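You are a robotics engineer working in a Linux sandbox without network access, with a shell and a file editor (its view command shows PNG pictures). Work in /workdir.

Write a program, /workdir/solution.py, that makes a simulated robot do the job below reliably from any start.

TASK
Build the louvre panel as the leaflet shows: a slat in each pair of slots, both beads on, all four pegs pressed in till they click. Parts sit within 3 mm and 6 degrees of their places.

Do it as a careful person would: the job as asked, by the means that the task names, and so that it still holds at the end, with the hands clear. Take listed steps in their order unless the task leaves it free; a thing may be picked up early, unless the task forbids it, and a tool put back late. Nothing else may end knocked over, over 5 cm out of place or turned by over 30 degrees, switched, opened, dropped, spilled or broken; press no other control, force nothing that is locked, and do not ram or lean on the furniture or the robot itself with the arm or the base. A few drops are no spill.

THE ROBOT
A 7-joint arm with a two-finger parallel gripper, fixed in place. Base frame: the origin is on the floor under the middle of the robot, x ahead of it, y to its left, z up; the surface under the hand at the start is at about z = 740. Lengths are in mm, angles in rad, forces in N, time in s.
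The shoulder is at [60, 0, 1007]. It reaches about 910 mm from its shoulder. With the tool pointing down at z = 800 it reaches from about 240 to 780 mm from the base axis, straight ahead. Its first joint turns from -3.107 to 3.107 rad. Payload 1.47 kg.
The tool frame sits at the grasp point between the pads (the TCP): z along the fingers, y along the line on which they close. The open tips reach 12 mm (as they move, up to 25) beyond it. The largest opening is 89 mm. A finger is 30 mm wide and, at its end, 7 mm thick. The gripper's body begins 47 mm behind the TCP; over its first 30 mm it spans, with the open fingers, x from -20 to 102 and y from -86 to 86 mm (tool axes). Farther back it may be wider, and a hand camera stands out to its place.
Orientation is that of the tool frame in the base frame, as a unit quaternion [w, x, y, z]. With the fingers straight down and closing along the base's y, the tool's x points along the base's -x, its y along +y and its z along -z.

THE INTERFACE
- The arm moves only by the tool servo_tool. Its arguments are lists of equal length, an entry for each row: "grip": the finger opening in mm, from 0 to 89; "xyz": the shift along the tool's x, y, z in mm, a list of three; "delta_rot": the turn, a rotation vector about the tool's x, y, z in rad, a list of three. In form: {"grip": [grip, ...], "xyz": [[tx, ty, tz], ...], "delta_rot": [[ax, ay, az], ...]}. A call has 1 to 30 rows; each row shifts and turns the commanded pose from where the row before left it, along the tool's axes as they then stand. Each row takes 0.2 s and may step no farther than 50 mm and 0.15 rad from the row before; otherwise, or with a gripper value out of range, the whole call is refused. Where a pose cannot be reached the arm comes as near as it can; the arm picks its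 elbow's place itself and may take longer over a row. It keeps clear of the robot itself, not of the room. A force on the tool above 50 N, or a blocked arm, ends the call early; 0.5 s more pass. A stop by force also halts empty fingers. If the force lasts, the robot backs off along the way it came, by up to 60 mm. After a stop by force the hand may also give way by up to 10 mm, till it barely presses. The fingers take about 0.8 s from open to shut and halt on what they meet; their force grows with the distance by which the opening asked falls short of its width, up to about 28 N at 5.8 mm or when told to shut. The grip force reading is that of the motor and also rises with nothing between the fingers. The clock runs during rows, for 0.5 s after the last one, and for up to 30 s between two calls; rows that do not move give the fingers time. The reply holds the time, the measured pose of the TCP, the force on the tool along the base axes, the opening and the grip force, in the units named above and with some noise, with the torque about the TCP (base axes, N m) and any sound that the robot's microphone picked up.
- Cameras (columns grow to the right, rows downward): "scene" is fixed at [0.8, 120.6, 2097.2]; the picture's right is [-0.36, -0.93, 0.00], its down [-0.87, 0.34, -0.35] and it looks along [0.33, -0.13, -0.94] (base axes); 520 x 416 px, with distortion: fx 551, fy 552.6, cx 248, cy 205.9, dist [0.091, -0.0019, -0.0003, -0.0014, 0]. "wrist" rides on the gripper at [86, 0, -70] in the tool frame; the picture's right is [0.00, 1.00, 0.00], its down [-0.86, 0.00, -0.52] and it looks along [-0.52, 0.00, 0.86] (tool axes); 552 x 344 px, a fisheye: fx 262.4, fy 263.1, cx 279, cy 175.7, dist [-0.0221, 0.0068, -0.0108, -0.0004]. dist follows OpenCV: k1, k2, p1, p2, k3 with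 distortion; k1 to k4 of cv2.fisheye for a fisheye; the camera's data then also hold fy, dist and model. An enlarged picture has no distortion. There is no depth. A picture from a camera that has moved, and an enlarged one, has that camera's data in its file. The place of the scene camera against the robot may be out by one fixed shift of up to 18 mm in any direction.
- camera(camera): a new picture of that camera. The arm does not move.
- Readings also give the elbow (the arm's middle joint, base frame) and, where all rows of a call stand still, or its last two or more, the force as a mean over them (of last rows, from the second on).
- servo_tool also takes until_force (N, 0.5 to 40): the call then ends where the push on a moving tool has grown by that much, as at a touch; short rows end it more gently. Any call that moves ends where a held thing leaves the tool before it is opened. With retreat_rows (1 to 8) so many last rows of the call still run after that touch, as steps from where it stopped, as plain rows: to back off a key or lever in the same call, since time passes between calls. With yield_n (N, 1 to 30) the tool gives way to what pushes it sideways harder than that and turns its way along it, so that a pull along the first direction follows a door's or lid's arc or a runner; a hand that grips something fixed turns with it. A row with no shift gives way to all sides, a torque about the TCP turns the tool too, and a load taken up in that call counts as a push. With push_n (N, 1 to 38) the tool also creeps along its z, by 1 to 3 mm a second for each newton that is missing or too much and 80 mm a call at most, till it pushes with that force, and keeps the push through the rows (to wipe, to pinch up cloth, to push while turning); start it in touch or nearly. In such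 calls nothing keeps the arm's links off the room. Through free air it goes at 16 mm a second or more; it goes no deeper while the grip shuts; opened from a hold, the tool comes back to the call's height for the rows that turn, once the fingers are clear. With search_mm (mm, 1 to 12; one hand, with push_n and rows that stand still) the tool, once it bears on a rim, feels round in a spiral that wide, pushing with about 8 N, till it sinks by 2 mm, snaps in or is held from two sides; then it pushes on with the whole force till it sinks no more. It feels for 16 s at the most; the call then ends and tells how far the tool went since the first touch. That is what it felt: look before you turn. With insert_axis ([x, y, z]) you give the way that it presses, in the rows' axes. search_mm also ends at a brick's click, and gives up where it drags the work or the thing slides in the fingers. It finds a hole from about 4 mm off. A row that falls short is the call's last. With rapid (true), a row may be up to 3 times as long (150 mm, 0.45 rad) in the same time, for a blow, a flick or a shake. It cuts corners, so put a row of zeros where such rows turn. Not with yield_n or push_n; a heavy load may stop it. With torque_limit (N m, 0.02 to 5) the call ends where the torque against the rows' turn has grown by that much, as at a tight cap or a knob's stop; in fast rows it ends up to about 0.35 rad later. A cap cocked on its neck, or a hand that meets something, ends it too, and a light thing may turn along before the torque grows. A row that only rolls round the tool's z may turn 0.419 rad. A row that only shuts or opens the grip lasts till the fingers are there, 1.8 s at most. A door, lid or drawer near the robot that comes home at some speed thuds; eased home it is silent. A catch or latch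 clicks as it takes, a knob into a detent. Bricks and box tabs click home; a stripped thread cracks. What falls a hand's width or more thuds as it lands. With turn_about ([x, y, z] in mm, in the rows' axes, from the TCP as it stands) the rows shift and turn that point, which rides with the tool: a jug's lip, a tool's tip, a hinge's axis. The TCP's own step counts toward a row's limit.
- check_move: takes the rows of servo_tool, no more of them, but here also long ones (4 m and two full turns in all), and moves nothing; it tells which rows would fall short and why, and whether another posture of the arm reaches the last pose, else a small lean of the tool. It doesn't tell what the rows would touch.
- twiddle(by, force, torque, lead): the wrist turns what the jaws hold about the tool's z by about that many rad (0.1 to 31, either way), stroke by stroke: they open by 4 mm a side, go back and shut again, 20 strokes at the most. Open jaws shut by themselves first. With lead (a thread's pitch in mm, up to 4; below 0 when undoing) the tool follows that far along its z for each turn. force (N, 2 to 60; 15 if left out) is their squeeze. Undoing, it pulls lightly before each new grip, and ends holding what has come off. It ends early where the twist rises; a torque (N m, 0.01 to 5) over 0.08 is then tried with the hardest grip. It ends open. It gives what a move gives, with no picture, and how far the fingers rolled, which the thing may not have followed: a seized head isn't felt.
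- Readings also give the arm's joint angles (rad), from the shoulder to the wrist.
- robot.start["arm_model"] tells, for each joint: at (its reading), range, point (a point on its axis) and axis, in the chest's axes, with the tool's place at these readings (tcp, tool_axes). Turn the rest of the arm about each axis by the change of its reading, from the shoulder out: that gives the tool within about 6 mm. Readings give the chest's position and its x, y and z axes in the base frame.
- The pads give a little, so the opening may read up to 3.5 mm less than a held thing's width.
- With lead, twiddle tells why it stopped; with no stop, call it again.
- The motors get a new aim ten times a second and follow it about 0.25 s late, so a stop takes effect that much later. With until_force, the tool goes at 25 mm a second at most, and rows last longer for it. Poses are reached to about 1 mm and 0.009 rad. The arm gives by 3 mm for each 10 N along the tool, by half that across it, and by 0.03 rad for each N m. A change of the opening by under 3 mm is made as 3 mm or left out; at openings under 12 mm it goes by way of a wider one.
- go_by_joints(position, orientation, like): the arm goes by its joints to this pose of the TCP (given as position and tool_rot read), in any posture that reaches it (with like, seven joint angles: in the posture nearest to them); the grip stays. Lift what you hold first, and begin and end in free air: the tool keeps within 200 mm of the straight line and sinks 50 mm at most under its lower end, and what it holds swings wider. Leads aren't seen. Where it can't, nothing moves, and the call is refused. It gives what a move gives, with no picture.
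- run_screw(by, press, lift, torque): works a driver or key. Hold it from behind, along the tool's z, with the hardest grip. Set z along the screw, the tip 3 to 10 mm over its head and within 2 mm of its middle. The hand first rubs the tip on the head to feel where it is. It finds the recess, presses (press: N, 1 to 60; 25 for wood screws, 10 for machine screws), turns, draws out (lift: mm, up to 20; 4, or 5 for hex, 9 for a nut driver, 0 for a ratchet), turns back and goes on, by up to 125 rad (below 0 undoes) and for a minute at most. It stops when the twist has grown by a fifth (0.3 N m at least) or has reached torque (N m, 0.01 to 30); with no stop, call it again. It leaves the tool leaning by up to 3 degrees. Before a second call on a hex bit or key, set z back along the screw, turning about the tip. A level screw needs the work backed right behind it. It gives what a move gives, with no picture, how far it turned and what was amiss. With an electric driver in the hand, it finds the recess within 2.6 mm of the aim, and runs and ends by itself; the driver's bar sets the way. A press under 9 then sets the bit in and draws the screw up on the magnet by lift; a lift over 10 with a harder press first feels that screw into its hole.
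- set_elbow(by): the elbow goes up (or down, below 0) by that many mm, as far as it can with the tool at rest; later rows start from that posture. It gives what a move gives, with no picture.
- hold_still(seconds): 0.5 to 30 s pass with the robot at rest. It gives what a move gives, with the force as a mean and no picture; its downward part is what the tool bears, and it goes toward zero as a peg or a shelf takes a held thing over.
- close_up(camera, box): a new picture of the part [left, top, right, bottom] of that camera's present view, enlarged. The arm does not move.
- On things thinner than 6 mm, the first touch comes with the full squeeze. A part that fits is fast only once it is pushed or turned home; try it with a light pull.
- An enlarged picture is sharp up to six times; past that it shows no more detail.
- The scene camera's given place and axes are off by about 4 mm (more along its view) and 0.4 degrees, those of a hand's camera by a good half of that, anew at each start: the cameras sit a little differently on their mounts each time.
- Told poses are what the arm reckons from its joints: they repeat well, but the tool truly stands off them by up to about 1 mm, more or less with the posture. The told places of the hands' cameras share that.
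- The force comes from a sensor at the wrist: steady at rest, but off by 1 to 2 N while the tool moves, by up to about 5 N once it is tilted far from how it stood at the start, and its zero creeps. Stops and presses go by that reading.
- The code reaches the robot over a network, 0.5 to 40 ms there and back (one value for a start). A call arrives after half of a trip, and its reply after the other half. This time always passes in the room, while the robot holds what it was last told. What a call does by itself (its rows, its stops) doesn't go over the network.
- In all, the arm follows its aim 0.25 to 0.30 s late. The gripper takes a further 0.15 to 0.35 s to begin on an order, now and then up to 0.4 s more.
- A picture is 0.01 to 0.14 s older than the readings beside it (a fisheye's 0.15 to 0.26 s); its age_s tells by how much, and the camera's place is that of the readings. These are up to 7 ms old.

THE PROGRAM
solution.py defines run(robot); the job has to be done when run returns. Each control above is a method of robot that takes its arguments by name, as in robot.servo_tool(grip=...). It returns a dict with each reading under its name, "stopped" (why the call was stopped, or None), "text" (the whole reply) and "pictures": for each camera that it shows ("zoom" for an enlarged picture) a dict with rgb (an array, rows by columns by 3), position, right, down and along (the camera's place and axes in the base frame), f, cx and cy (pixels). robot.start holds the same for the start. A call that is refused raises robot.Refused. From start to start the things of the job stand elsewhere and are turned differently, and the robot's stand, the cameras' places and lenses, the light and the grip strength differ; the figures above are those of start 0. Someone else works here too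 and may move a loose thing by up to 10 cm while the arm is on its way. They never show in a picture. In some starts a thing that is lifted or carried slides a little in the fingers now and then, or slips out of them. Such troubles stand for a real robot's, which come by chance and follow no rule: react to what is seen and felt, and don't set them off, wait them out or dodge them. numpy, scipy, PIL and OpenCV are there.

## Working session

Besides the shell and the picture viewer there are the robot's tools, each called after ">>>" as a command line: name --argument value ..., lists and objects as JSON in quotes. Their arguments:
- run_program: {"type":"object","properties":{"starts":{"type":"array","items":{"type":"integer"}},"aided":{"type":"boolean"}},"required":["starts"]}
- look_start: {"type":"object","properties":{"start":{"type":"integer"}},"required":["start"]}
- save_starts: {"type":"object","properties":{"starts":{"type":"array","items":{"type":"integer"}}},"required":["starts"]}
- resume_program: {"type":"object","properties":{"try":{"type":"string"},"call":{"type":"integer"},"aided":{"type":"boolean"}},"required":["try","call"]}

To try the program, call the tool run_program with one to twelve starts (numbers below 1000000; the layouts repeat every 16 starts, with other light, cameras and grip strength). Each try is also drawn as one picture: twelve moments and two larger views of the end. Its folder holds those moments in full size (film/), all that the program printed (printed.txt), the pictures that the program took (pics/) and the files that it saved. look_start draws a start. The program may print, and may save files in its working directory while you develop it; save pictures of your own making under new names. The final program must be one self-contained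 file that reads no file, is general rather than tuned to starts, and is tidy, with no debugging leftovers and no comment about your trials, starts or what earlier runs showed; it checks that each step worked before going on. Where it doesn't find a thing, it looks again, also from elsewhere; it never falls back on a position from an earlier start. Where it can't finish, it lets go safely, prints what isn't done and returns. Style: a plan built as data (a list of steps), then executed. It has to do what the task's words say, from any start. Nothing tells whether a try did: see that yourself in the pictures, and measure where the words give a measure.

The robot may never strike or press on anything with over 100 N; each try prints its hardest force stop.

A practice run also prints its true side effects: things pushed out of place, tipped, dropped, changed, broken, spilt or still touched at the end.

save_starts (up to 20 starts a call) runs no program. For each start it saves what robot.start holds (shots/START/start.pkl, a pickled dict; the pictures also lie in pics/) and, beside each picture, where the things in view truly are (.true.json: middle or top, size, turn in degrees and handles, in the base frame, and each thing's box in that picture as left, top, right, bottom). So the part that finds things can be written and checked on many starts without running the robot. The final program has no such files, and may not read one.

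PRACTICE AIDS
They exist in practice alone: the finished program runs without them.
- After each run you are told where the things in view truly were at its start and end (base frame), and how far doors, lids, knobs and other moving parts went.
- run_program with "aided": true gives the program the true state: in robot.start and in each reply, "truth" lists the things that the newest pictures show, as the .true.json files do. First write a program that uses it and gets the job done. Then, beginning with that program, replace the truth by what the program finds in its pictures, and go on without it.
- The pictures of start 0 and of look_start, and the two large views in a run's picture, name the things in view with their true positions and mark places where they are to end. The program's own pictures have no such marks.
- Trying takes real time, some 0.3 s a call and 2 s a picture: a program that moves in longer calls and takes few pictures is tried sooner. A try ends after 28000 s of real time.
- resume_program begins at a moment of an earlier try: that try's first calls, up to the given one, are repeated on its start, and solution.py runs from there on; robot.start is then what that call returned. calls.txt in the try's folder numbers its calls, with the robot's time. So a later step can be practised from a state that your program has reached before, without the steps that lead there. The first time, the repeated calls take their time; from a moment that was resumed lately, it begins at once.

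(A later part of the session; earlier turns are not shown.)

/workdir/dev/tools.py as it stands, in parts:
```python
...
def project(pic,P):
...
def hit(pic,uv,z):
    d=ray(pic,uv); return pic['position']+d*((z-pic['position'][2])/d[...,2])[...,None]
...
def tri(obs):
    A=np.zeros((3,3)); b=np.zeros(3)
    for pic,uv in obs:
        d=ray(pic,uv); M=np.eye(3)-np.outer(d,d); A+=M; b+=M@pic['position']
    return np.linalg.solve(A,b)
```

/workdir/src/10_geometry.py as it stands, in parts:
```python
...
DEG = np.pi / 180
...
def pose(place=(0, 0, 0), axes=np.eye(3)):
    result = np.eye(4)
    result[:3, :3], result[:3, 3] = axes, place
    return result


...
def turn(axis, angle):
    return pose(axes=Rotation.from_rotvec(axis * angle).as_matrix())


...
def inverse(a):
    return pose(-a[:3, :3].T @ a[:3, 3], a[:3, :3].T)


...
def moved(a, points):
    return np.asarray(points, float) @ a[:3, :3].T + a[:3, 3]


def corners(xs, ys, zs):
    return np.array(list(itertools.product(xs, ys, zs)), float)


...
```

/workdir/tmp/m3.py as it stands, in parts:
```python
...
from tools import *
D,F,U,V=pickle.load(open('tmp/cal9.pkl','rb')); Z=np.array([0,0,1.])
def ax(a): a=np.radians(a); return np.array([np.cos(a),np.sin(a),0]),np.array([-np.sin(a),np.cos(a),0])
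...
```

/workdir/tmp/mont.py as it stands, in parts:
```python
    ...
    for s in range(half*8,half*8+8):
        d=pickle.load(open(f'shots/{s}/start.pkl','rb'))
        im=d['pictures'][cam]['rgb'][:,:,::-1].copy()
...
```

>>> run_program --starts '[98,100,103,106,107,110]' --aided true

```text
start 98: the program ran to its end; ended at 34 s after 37 calls; force stops 0; side effects: none; picture: runs/007_start98/film.png
truly, at the start (base frame, mm): louvre slat middle [528.0, 486.0, 763.0], turned -96.0 degrees; louvre slat middle [524.0, 455.0, 763.0], turned -96.0 degrees; louvre slat middle [521.0, 423.0, 763.0], turned -96.0 degrees; louvre slat middle [517.0, 391.0, 763.0], turned -96.0 degrees; louvre slat middle [514.0, 359.0, 763.0], turned -96.0 degrees; louvre slat middle [510.0, 327.0, 763.0], turned -96.0 degrees; louvre slat middle [507.0, 296.0, 763.0], turned -96.0 degrees; louvre bead middle [448.0, -184.0, 747.0], turned 173.0 degrees; louvre bead middle [457.0, -237.0, 747.0], turned -7.0 degrees; bead peg middle [677.0, -323.0, 746.0], turned -40.0 degrees; bead peg middle [594.0, -127.0, 746.0], turned 63.0 degrees; bead peg middle [414.0, -279.0, 746.0], turned 118.0 degrees; louvre frame middle [480.0, 58.0, 759.0], turned -96.0 degrees; leaflet middle [792.0, 123.0, 873.0], turned -113.0 degrees
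truly, at the end (base frame, mm): louvre slat middle [528.0, 486.0, 763.0], turned -96.0 degrees; louvre slat middle [524.0, 455.0, 763.0], turned -96.0 degrees; louvre slat middle [521.0, 423.0, 763.0], turned -96.0 degrees; louvre slat middle [517.0, 391.0, 763.0], turned -96.0 degrees; louvre slat middle [514.0, 359.0, 763.0], turned -96.0 degrees; louvre slat middle [510.0, 327.0, 763.0], turned -96.0 degrees; louvre slat middle [507.0, 296.0, 763.0], turned -96.0 degrees; louvre bead middle [448.0, -184.0, 747.0], turned 173.0 degrees; louvre bead middle [457.0, -237.0, 747.0], turned -7.0 degrees; bead peg middle [677.0, -323.0, 746.0], turned -40.0 degrees; bead peg middle [594.0, -127.0, 746.0], turned 63.0 degrees; bead peg middle [442.0, -371.0, 746.0], turned -130.0 degrees; bead peg middle [414.0, -279.0, 746.0], turned 118.0 degrees; louvre frame middle [480.0, 58.0, 759.0], turned -96.0 degrees
swing False [-0.78 -0.86  0.    2.66 -0.    0.65  0.01] [ 0.   -0.86 -0.    2.66 -0.01  0.66  0.01]
swing True [ 0.08 -0.16 -0.    2.31  0.18  0.94 -1.32] [ 0.16 -0.16 -0.08  2.31  0.17  0.94 -1.31]
swing True [-0.23 -0.    0.    2.5  -0.01  0.1   0.01] [-0.33  0.    0.09  2.5  -0.02  0.1   0.02]

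start 100: the program ran to its end; ended at 30 s after 31 calls; force stops 0; side effects: none; picture: runs/007_start100/film.png
truly, at the start (base frame, mm): louvre slat middle [631.0, 463.0, 763.0], turned -91.0 degrees; louvre slat middle [631.0, 431.0, 763.0], turned -91.0 degrees; louvre slat middle [630.0, 399.0, 763.0], turned -91.0 degrees; louvre slat middle [629.0, 367.0, 763.0], turned -91.0 degrees; louvre slat middle [628.0, 335.0, 763.0], turned -91.0 degrees; louvre slat middle [628.0, 303.0, 763.0], turned -91.0 degrees; louvre slat middle [627.0, 271.0, 763.0], turned -91.0 degrees; louvre bead middle [560.0, -199.0, 747.0], turned -12.0 degrees; louvre bead middle [455.0, -421.0, 747.0], turned 88.0 degrees; bead peg middle [721.0, -434.0, 746.0], turned -27.0 degrees; bead peg middle [736.0, -174.0, 746.0], turned -135.0 degrees; bead peg middle [701.0, -292.0, 746.0], turned -110.0 degrees; bead peg middle [451.0, -54.0, 746.0], turned -145.0 degrees
truly, at the end (base frame, mm): louvre slat middle [631.0, 463.0, 763.0], turned -91.0 degrees; louvre slat middle [631.0, 431.0, 763.0], turned -91.0 degrees; louvre slat middle [630.0, 399.0, 763.0], turned -91.0 degrees; louvre slat middle [629.0, 367.0, 763.0], turned -91.0 degrees; louvre slat middle [628.0, 335.0, 763.0], turned -91.0 degrees; louvre slat middle [628.0, 303.0, 763.0], turned -91.0 degrees; louvre slat middle [627.0, 271.0, 763.0], turned -91.0 degrees; louvre bead middle [560.0, -199.0, 747.0], turned -12.0 degrees; louvre bead middle [455.0, -421.0, 747.0], turned 88.0 degrees; bead peg middle [721.0, -434.0, 746.0], turned -27.0 degrees; bead peg middle [736.0, -174.0, 746.0], turned -135.0 degrees; bead peg middle [701.0, -292.0, 746.0], turned -110.0 degrees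; bead peg middle [451.0, -54.0, 746.0], turned -145.0 degrees; louvre frame middle [621.0, 32.0, 759.0], turned -91.0 degrees
swing False [-0.78 -0.86  0.    2.66 -0.    0.65  0.  ] [-0.   -0.86  0.    2.66  0.    0.65  0.  ]
swing True [ 0.07 -0.07  0.    2.37 -0.1   0.38  0.17] [-0.01 -0.07  0.08  2.38 -0.09  0.38  0.17]
swing True [-0.82 -0.01  0.    2.36  0.    0.24  0.  ] [-0.57 -0.01 -0.25  2.36 -0.01  0.24  0.  ]

start 103: the program ran to its end; ended at 34 s after 34 calls; force stops 0; side effects: none; picture: runs/007_start103/film.png
truly, at the start (base frame, mm): louvre slat middle [511.0, 304.0, 763.0], turned -95.0 degrees; louvre slat middle [508.0, 273.0, 763.0], turned -95.0 degrees; louvre slat middle [505.0, 241.0, 763.0], turned -95.0 degrees; louvre slat middle [502.0, 209.0, 763.0], turned -95.0 degrees; louvre slat middle [499.0, 177.0, 763.0], turned -95.0 degrees; louvre slat middle [496.0, 145.0, 763.0], turned -95.0 degrees; louvre slat middle [493.0, 113.0, 763.0], turned -95.0 degrees; louvre bead middle [301.0, -351.0, 747.0], turned 90.0 degrees; louvre bead middle [566.0, -457.0, 747.0], turned 175.0 degrees; bead peg middle [399.0, -400.0, 746.0], turned 41.0 degrees; bead peg middle [546.0, -533.0, 746.0], turned 142.0 degrees; bead peg middle [630.0, -341.0, 746.0], turned -40.0 degrees; bead peg middle [594.0, -554.0, 746.0], turned 102.0 degrees; louvre frame middle [472.0, -125.0, 759.0], turned -95.0 degrees
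truly, at the end (base frame, mm): louvre slat middle [511.0, 304.0, 763.0], turned -95.0 degrees; louvre slat middle [508.0, 273.0, 763.0], turned -95.0 degrees; louvre slat middle [505.0, 241.0, 763.0], turned -95.0 degrees; louvre slat middle [502.0, 209.0, 763.0], turned -95.0 degrees; louvre slat middle [499.0, 177.0, 763.0], turned -95.0 degrees; louvre slat middle [496.0, 145.0, 763.0], turned -95.0 degrees; louvre slat middle [493.0, 113.0, 763.0], turned -95.0 degrees; louvre bead middle [301.0, -351.0, 747.0], turned 90.0 degrees; louvre bead middle [566.0, -457.0, 747.0], turned 175.0 degrees; bead peg middle [399.0, -400.0, 746.0], turned 41.0 degrees; bead peg middle [546.0, -533.0, 746.0], turned 142.0 degrees; bead peg middle [630.0, -341.0, 746.0], turned -40.0 degrees; bead peg middle [594.0, -554.0, 746.0], turned 102.0 degrees; louvre frame middle [472.0, -125.0, 759.0], turned -95.0 degrees; leaflet middle [834.0, -160.0, 873.0], turned -81.0 degrees
swing False [-0.79 -0.86 -0.    2.67 -0.    0.65 -0.  ] [ 0.   -0.86 -0.    2.66  0.    0.65 -0.01]
swing True [-0.87 -0.07  0.    2.59 -0.    0.09 -0.  ] [-0.79 -0.07 -0.08  2.59 -0.02  0.08  0.  ]

start 106: the program ran to its end; ended at 34 s after 34 calls; force stops 0; side effects: none; picture: runs/007_start106/film.png
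truly, at the start (base frame, mm): louvre slat middle [533.0, 530.0, 763.0], turned -88.0 degrees; louvre slat middle [534.0, 498.0, 763.0], turned -88.0 degrees; louvre slat middle [535.0, 466.0, 763.0], turned -88.0 degrees; louvre slat middle [537.0, 434.0, 763.0], turned -88.0 degrees; louvre slat middle [538.0, 402.0, 763.0], turned -88.0 degrees; louvre slat middle [539.0, 370.0, 763.0], turned -88.0 degrees; louvre slat middle [541.0, 338.0, 763.0], turned -88.0 degrees; louvre bead middle [400.0, 28.0, 747.0], turned -99.0 degrees; louvre bead middle [489.0, -194.0, 747.0], turned 161.0 degrees; bead peg middle [645.0, -340.0, 746.0], turned -103.0 degrees; bead peg middle [661.0, -267.0, 746.0], turned -175.0 degrees; bead peg middle [512.0, -393.0, 746.0], turned -102.0 degrees; bead peg middle [708.0, -19.0, 746.0], turned -21.0 degrees; louvre frame middle [550.0, 99.0, 759.0], turned -88.0 degrees
truly, at the end (base frame, mm): louvre slat middle [533.0, 530.0, 763.0], turned -88.0 degrees; louvre slat middle [534.0, 498.0, 763.0], turned -88.0 degrees; louvre slat middle [535.0, 466.0, 763.0], turned -88.0 degrees; louvre slat middle [537.0, 434.0, 763.0], turned -88.0 degrees; louvre slat middle [538.0, 402.0, 763.0], turned -88.0 degrees; louvre slat middle [539.0, 370.0, 763.0], turned -88.0 degrees; louvre slat middle [541.0, 338.0, 763.0], turned -88.0 degrees; louvre bead middle [400.0, 28.0, 747.0], turned -99.0 degrees; louvre bead middle [489.0, -194.0, 747.0], turned 161.0 degrees; bead peg middle [645.0, -340.0, 746.0], turned -103.0 degrees; bead peg middle [661.0, -267.0, 746.0], turned -175.0 degrees; bead peg middle [512.0, -393.0, 746.0], turned -102.0 degrees; bead peg middle [708.0, -19.0, 746.0], turned -21.0 degrees; louvre frame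 middle [550.0, 99.0, 759.0], turned -88.0 degrees; leaflet middle [850.0, 128.0, 873.0], turned -87.0 degrees
swing False [-0.78 -0.86  0.    2.66 -0.    0.65  0.  ] [ 0.   -0.86  0.    2.66 -0.    0.65  0.  ]
swing True [ 0.26  0.13 -0.    1.96 -0.18  1.06  1.71] [ 0.2   0.13  0.06  1.96 -0.19  1.07  1.72]
swing True [ 0.14  0.09  0.    2.02  0.18  0.99 -1.38] [ 0.05  0.09  0.1   2.02  0.17  0.99 -1.38]
no look bead7
swing True [-0.71  0.14 -0.    2.32 -0.    0.14  0.  ] [-0.62  0.14 -0.09  2.32  0.04  0.14 -0.04]

start 107: the program ran to its end; ended at 31 s after 31 calls; force stops 0; side effects: none; picture: runs/007_start107/film.png
truly, at the start (base frame, mm): louvre slat middle [162.0, 656.0, 763.0], turned -46.0 degrees; louvre slat middle [184.0, 633.0, 763.0], turned -46.0 degrees; louvre slat middle [207.0, 609.0, 763.0], turned -46.0 degrees; louvre slat middle [229.0, 586.0, 763.0], turned -46.0 degrees; louvre slat middle [251.0, 563.0, 763.0], turned -46.0 degrees; louvre slat middle [273.0, 540.0, 763.0], turned -46.0 degrees; louvre slat middle [295.0, 517.0, 763.0], turned -46.0 degrees; louvre bead middle [618.0, 166.0, 747.0], turned -139.0 degrees; louvre bead middle [647.0, 95.0, 747.0], turned 46.0 degrees; bead peg middle [868.0, 99.0, 746.0], turned 118.0 degrees; bead peg middle [780.0, 252.0, 746.0], turned -17.0 degrees; bead peg middle [795.0, 144.0, 746.0], turned 15.0 degrees; bead peg middle [611.0, -73.0, 746.0], turned 169.0 degrees; louvre frame middle [460.0, 344.0, 759.0], turned -46.0 degrees
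truly, at the end (base frame, mm): louvre slat middle [162.0, 656.0, 763.0], turned -46.0 degrees; louvre slat middle [184.0, 633.0, 763.0], turned -46.0 degrees; louvre slat middle [207.0, 609.0, 763.0], turned -46.0 degrees; louvre slat middle [229.0, 586.0, 763.0], turned -46.0 degrees; louvre slat middle [251.0, 563.0, 763.0], turned -46.0 degrees; louvre slat middle [273.0, 540.0, 763.0], turned -46.0 degrees; louvre slat middle [295.0, 517.0, 763.0], turned -46.0 degrees; louvre bead middle [618.0, 166.0, 747.0], turned -139.0 degrees; louvre bead middle [647.0, 95.0, 747.0], turned 46.0 degrees; bead peg middle [868.0, 99.0, 746.0], turned 118.0 degrees; bead peg middle [780.0, 252.0, 746.0], turned -17.0 degrees; bead peg middle [795.0, 144.0, 746.0], turned 15.0 degrees; bead peg middle [611.0, -73.0, 746.0], turned 169.0 degrees; louvre frame middle [460.0, 344.0, 759.0], turned -46.0 degrees
swing False [-0.78 -0.86  0.    2.66 -0.    0.65  0.  ] [-0.   -0.86  0.    2.66 -0.    0.66  0.  ]
swing True [ 0.65  0.21  0.    1.87  0.18  1.06 -1.6 ] [ 0.57  0.21  0.09  1.87  0.16  1.06 -1.59]
swing True [ 0.29  0.01  0.    2.34 -0.    0.25  0.  ] [ 0.47  0.01 -0.18  2.34 -0.    0.25  0.  ]
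swing True [ 0.16  0.05 -0.    2.3  -0.    0.26  0.  ] [ 0.4   0.05 -0.24  2.29  0.03  0.26 -0.02]
swing True [-0.13  0.02  0.    2.47 -0.01  0.1   0.01] [ 0.24  0.02 -0.37  2.48  0.03  0.1  -0.02]

start 110: the program ran to its end; ended at 34 s after 34 calls; force stops 0; side effects: none; picture: runs/007_start110/film.png
truly, at the start (base frame, mm): louvre slat middle [609.0, 386.0, 763.0], turned -97.0 degrees; louvre slat middle [605.0, 355.0, 763.0], turned -97.0 degrees; louvre slat middle [601.0, 323.0, 763.0], turned -97.0 degrees; louvre slat middle [597.0, 291.0, 763.0], turned -97.0 degrees; louvre slat middle [594.0, 259.0, 763.0], turned -97.0 degrees; louvre slat middle [590.0, 227.0, 763.0], turned -97.0 degrees; louvre slat middle [586.0, 196.0, 763.0], turned -97.0 degrees; louvre bead middle [488.0, -266.0, 747.0], turned 163.0 degrees; louvre bead middle [511.0, -338.0, 747.0], turned -7.0 degrees; bead peg middle [789.0, -347.0, 746.0], turned -28.0 degrees; bead peg middle [403.0, -520.0, 746.0], turned -40.0 degrees; bead peg middle [525.0, -516.0, 746.0], turned -66.0 degrees; bead peg middle [438.0, -375.0, 746.0], turned -165.0 degrees; louvre frame middle [557.0, -42.0, 759.0], turned -97.0 degrees; leaflet middle [817.0, 10.0, 873.0], turned -106.0 degrees
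truly, at the end (base frame, mm): louvre slat middle [609.0, 386.0, 763.0], turned -97.0 degrees; louvre slat middle [605.0, 355.0, 763.0], turned -97.0 degrees; louvre slat middle [601.0, 323.0, 763.0], turned -97.0 degrees; louvre slat middle [597.0, 291.0, 763.0], turned -97.0 degrees; louvre slat middle [594.0, 259.0, 763.0], turned -97.0 degrees; louvre slat middle [590.0, 227.0, 763.0], turned -97.0 degrees; louvre slat middle [586.0, 196.0, 763.0], turned -97.0 degrees; louvre bead middle [488.0, -266.0, 747.0], turned 163.0 degrees; louvre bead middle [511.0, -338.0, 747.0], turned -7.0 degrees; bead peg middle [789.0, -347.0, 746.0], turned -28.0 degrees; bead peg middle [403.0, -520.0, 746.0], turned -40.0 degrees; bead peg middle [525.0, -516.0, 746.0], turned -66.0 degrees; bead peg middle [438.0, -375.0, 746.0], turned -165.0 degrees; louvre frame middle [557.0, -42.0, 759.0], turned -97.0 degrees
swing False [-0.79 -0.86 -0.    2.66  0.    0.65 -0.  ] [ 0.01 -0.86 -0.01  2.67 -0.    0.65 -0.  ]
swing True [-0.14  0.11  0.    2.    0.19  1.02 -1.52] [-0.24  0.1   0.11  2.    0.17  1.01 -1.5 ]
swing True [-0.64 -0.05 -0.    2.41  0.    0.24 -0.01] [-0.58 -0.05 -0.06  2.41  0.    0.24 -0.01]
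swing True [-0.78 -0.05 -0.    2.56  0.    0.09 -0.01] [-0.87 -0.05  0.1   2.56  0.04  0.08 -0.04]
```

```bash
cd /workdir && head -14 runs/007_start98/calls.txt; python3 -c "
import cv2,pickle,numpy as np
rows=[]
for s in (98,107,110):
    L,T=pickle.load(open(f'runs/007_start{s}/ex4.pkl','rb'))
    d={n:p for n,p,*_ in L}
    rows.append(np.hstack([cv2.resize(d[n]['rgb'][:,:,::-1],(380,380),interpolation=cv2.INTER_AREA) for n in ['survey45','survey0','cal0','cal1']]))
cv2.imwrite('tmp/a.png',np.vstack(rows))
"
```

```text
1 1.1 s servo_tool
2 4.5 s go_by_joints
3 5.5 s hold_still
4 5.5 s close_up
5 7.2 s go_by_joints
6 8.2 s hold_still
7 8.2 s close_up
8 9.2 s hold_still
9 9.2 s close_up
10 12.0 s go_by_joints
11 13.0 s hold_still
12 13.0 s close_up
13 15.2 s go_by_joints
14 16.2 s hold_still
```

View /workdir/tmp/a.png

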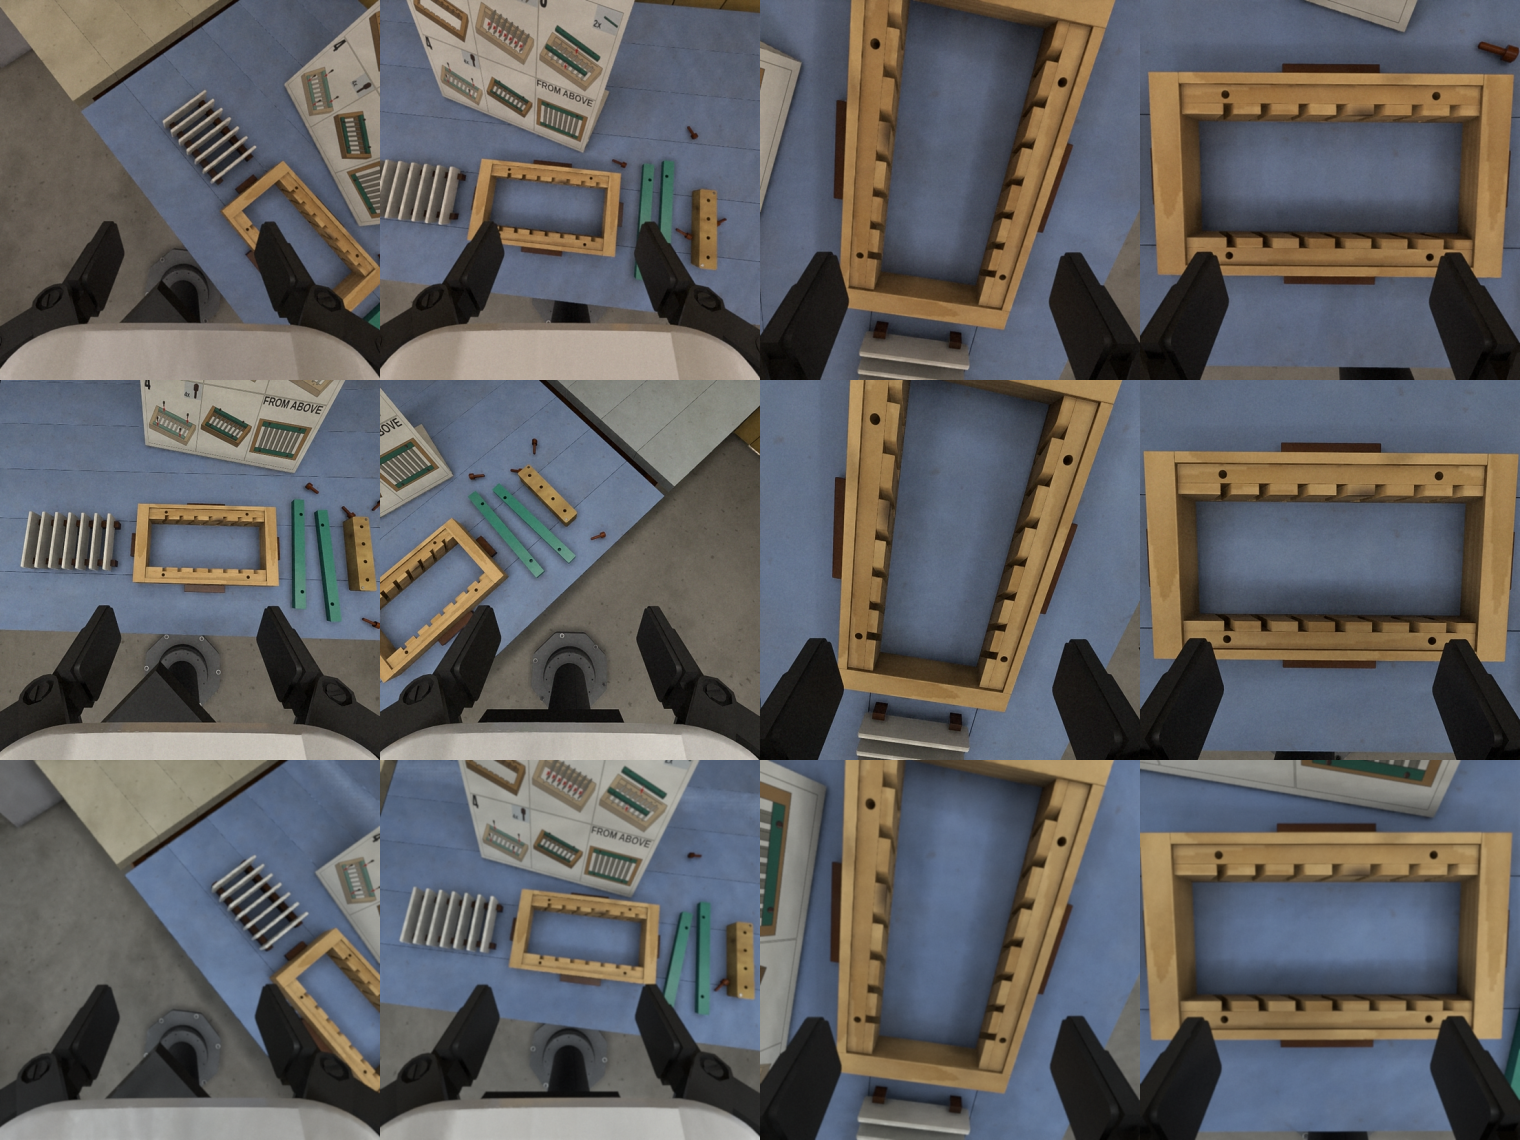

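```bash
cd /workdir && cat > tmp/c1.py <<'E'
import sys; sys.path.insert(0,'dev')
from tools import *
exec(open('src/10_geometry.py').read())
import json
def col(pic,P):
    uv=project(pic,P).astype(np.float32).reshape(1,-1,2)
    if uv.min()<0 or uv[...,0].max()>551 or uv[...,1].max()>(320 if 'model' not in pic else 215): return None
    c=np.median(cv2.remap(pic['rgb'],uv[...,0],uv[...,1],1)[0].astype(float),0)
    h=cv2.cvtColor(np.float32([[c/255]]),cv2.COLOR_RGB2HSV)[0,0]
    return '%3d/%.2f/%.2f'%tuple(h)
def rep(s,pics,T):
    out={}
    for t in T:
        W=pose(t['centre'])@turn(Z,t['yaw']*DEG); ys=np.linspace(-50,50,20)
        for pic in pics:
            if 'frame' in t['name']:
                out.setdefault('wood',[]).append(col(pic,moved(W,corners([156],ys,[20])))); out.setdefault('table',[]).append(col(pic,moved(W,corners(ys,[0],[-19]))))
                out.setdefault('cleat',[]).append(col(pic,moved(W,corners(ys*.6,[-105],[-8]))))
            if 'slat' in t['name']: out.setdefault('slat',[]).append(col(pic,moved(W,corners([0],ys,[17]))))
            if 'louvre bead' in t['name']: out.setdefault('bead',[]).append(col(pic,moved(W,corners(ys,[0],[7]))))
            if 'peg' in t['name']: out.setdefault('peg',[]).append(col(pic,moved(W,corners([-.5,.5],[-.5,.5],[0]))))
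    print(s,' '.join(k+':'+' '.join([x for x in v if x][:3 if k=='peg' else 1]) for k,v in sorted(out.items())))
for s in (98,100,103,106,107,110):
    L,T=pickle.load(open(f'runs/007_start{s}/ex4.pkl','rb'))
    rep(s,[p for n,p,*_ in L if n.startswith('survey')][::-1],T)
for s in range(16):
    rep(s,[pickle.load(open(f'shots/{s}/start.pkl','rb'))['pictures']['wrist']],json.load(open(f'shots/{s}/pics/000_wrist.true.json'))['things'])
L,T=pickle.load(open(f'runs/007_start110/ex4.pkl','rb'))
pic=L[1][1]; W=pose([817,10,740])@turn(Z,-106*DEG)
for uv in ((482-380,858-760),(644-380,894-760)): print(moved(inverse(W),hit(pic,np.array(uv)*552/380,740)))
D,F,U,V=pickle.load(open('tmp/cal9.pkl','rb'))
k=552/500
H=[tri([(D['block'],np.array(a)*k),(D['block2'],np.array(b)*k)]) for a,b in [((325,63),(453,263)),((323,161),(356,281)),((321,258),(267,297)),((319,356),(184,313))]]
print(np.array(H)); print([hit(D['block'],np.array(a)*k,H[0][2]) for a in [(282,7),(370,8),(363,413),(275,411)]])
E
python3 tmp/c1.py
```

```text
98 bead: cleat: peg: 16/0.67/0.24  17/0.70/0.22   9/0.48/0.24 slat: 28/0.08/0.60 table:222/0.24/0.53 wood:
100 bead:149/0.42/0.43 cleat: 21/0.41/0.35 peg: 20/0.81/0.22  19/0.82/0.23  17/0.65/0.28 slat: 31/0.21/0.75 table:220/0.16/0.51 wood: 32/0.59/0.70
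103 bead:148/0.45/0.46 cleat: peg: 13/0.61/0.31  16/0.61/0.35 slat: 28/0.22/0.91 table:244/0.09/0.54 wood:
106 bead: cleat: peg: 11/0.59/0.15  12/0.57/0.18  11/0.60/0.16 slat: 35/0.09/0.79 table:217/0.27/0.60 wood: 34/0.48/0.73
107 bead:159/0.51/0.48 cleat: 19/0.27/0.36 peg: 13/0.53/0.27  15/0.55/0.29 318/0.10/0.24 slat: 44/0.11/0.68 table:216/0.25/0.57 wood: 35/0.51/0.69
110 bead:166/0.45/0.46 cleat: 19/0.28/0.29 peg:358/0.33/0.25   1/0.31/0.25 slat: 66/0.05/0.42 table:216/0.34/0.58 wood: 36/0.47/0.65
0 bead:165/0.46/0.61 cleat: 20/0.34/0.38 peg:357/0.25/0.33  10/0.39/0.32  11/0.39/0.37 slat:120/0.02/0.71 table:215/0.32/0.64 wood: 37/0.47/0.79
1 bead:162/0.44/0.46 cleat: peg:232/0.14/0.44  15/0.50/0.26  20/0.65/0.29 slat: 59/0.06/0.56 table:216/0.30/0.60 wood: 35/0.49/0.65
2 bead:165/0.50/0.44 cleat: 22/0.67/0.24 peg: 28/0.38/0.41 351/0.20/0.21 slat: table:218/0.29/0.57 wood: 35/0.46/0.68
3 bead:159/0.49/0.54 cleat: 21/0.32/0.35 peg: 18/0.69/0.24  11/0.42/0.36 350/0.18/0.39 slat: 31/0.05/0.87 table:221/0.26/0.54 wood: 34/0.52/0.75
4 bead:162/0.52/0.33 cleat: 22/0.70/0.19 peg:240/0.12/0.27 slat: table:218/0.31/0.44 wood:
5 bead:153/0.50/0.37 cleat: 22/0.53/0.25 peg: 20/0.69/0.27 slat: 38/0.17/0.53 table:216/0.22/0.47 wood: 33/0.58/0.62
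6 bead:163/0.47/0.49 cleat: 18/0.38/0.37 peg:  0/0.00/0.00 328/0.14/0.38   0/0.00/0.00 slat: 25/0.06/0.88 table:222/0.26/0.53 wood: 33/0.52/0.73
7 bead:156/0.38/0.48 cleat: 22/0.38/0.35 peg:  9/0.49/0.19  16/0.57/0.29  15/0.56/0.31 slat: 27/0.04/0.69 table:221/0.22/0.54 wood: 34/0.54/0.76
8 bead: peg:  3/0.32/0.20   1/0.23/0.25 304/0.07/0.34 slat:
9 bead:160/0.47/0.45 cleat: 19/0.43/0.29 peg: 20/0.68/0.22  15/0.47/0.16   0/0.36/0.16 slat: 36/0.06/0.76 table:219/0.28/0.53 wood: 34/0.53/0.65
10 bead:156/0.34/0.42 cleat: 21/0.61/0.20 peg: 32/0.54/0.42  10/0.55/0.19 345/0.18/0.18 slat: 44/0.03/0.61 table:220/0.27/0.48 wood: 34/0.55/0.60
11 bead: cleat: 22/0.46/0.21 peg: slat: 59/0.05/0.47 table:217/0.33/0.51 wood:
12 bead:148/0.40/0.34 cleat: 22/0.49/0.22 peg:  6/0.38/0.15  16/0.64/0.16  13/0.46/0.19 slat: 41/0.18/0.42 table:218/0.18/0.36 wood: 33/0.59/0.54
13 bead:161/0.50/0.39 cleat: 23/0.64/0.23 peg: 15/0.46/0.18 346/0.17/0.26 320/0.12/0.14 slat: 63/0.06/0.61 table:216/0.30/0.54 wood: 37/0.51/0.64
14 bead:147/0.47/0.40 cleat: 21/0.53/0.24 peg: 14/0.53/0.15  16/0.62/0.17  14/0.43/0.28 slat: 40/0.22/0.63 table:213/0.14/0.44 wood: 34/0.60/0.62
15 bead:152/0.41/0.62 cleat: 21/0.57/0.36 peg: 14/0.60/0.25  16/0.58/0.27  16/0.58/0.33 slat: table:216/0.18/0.68 wood: 34/0.55/0.88
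[-216.14  -98.72    0.  ]
[239.96 -76.37   0.  ]
[[ 526.17 -419.09  769.28]
 [ 481.81 -417.69  769.43]
 [ 438.01 -416.35  769.22]
 [ 394.04 -414.95  769.76]]
[array([ 551.8 , -399.89,  769.28]), array([ 550.98, -439.76,  769.28]), array([ 367.76, -434.53,  769.28]), array([ 369.09, -394.8 ,  769.28])]
```

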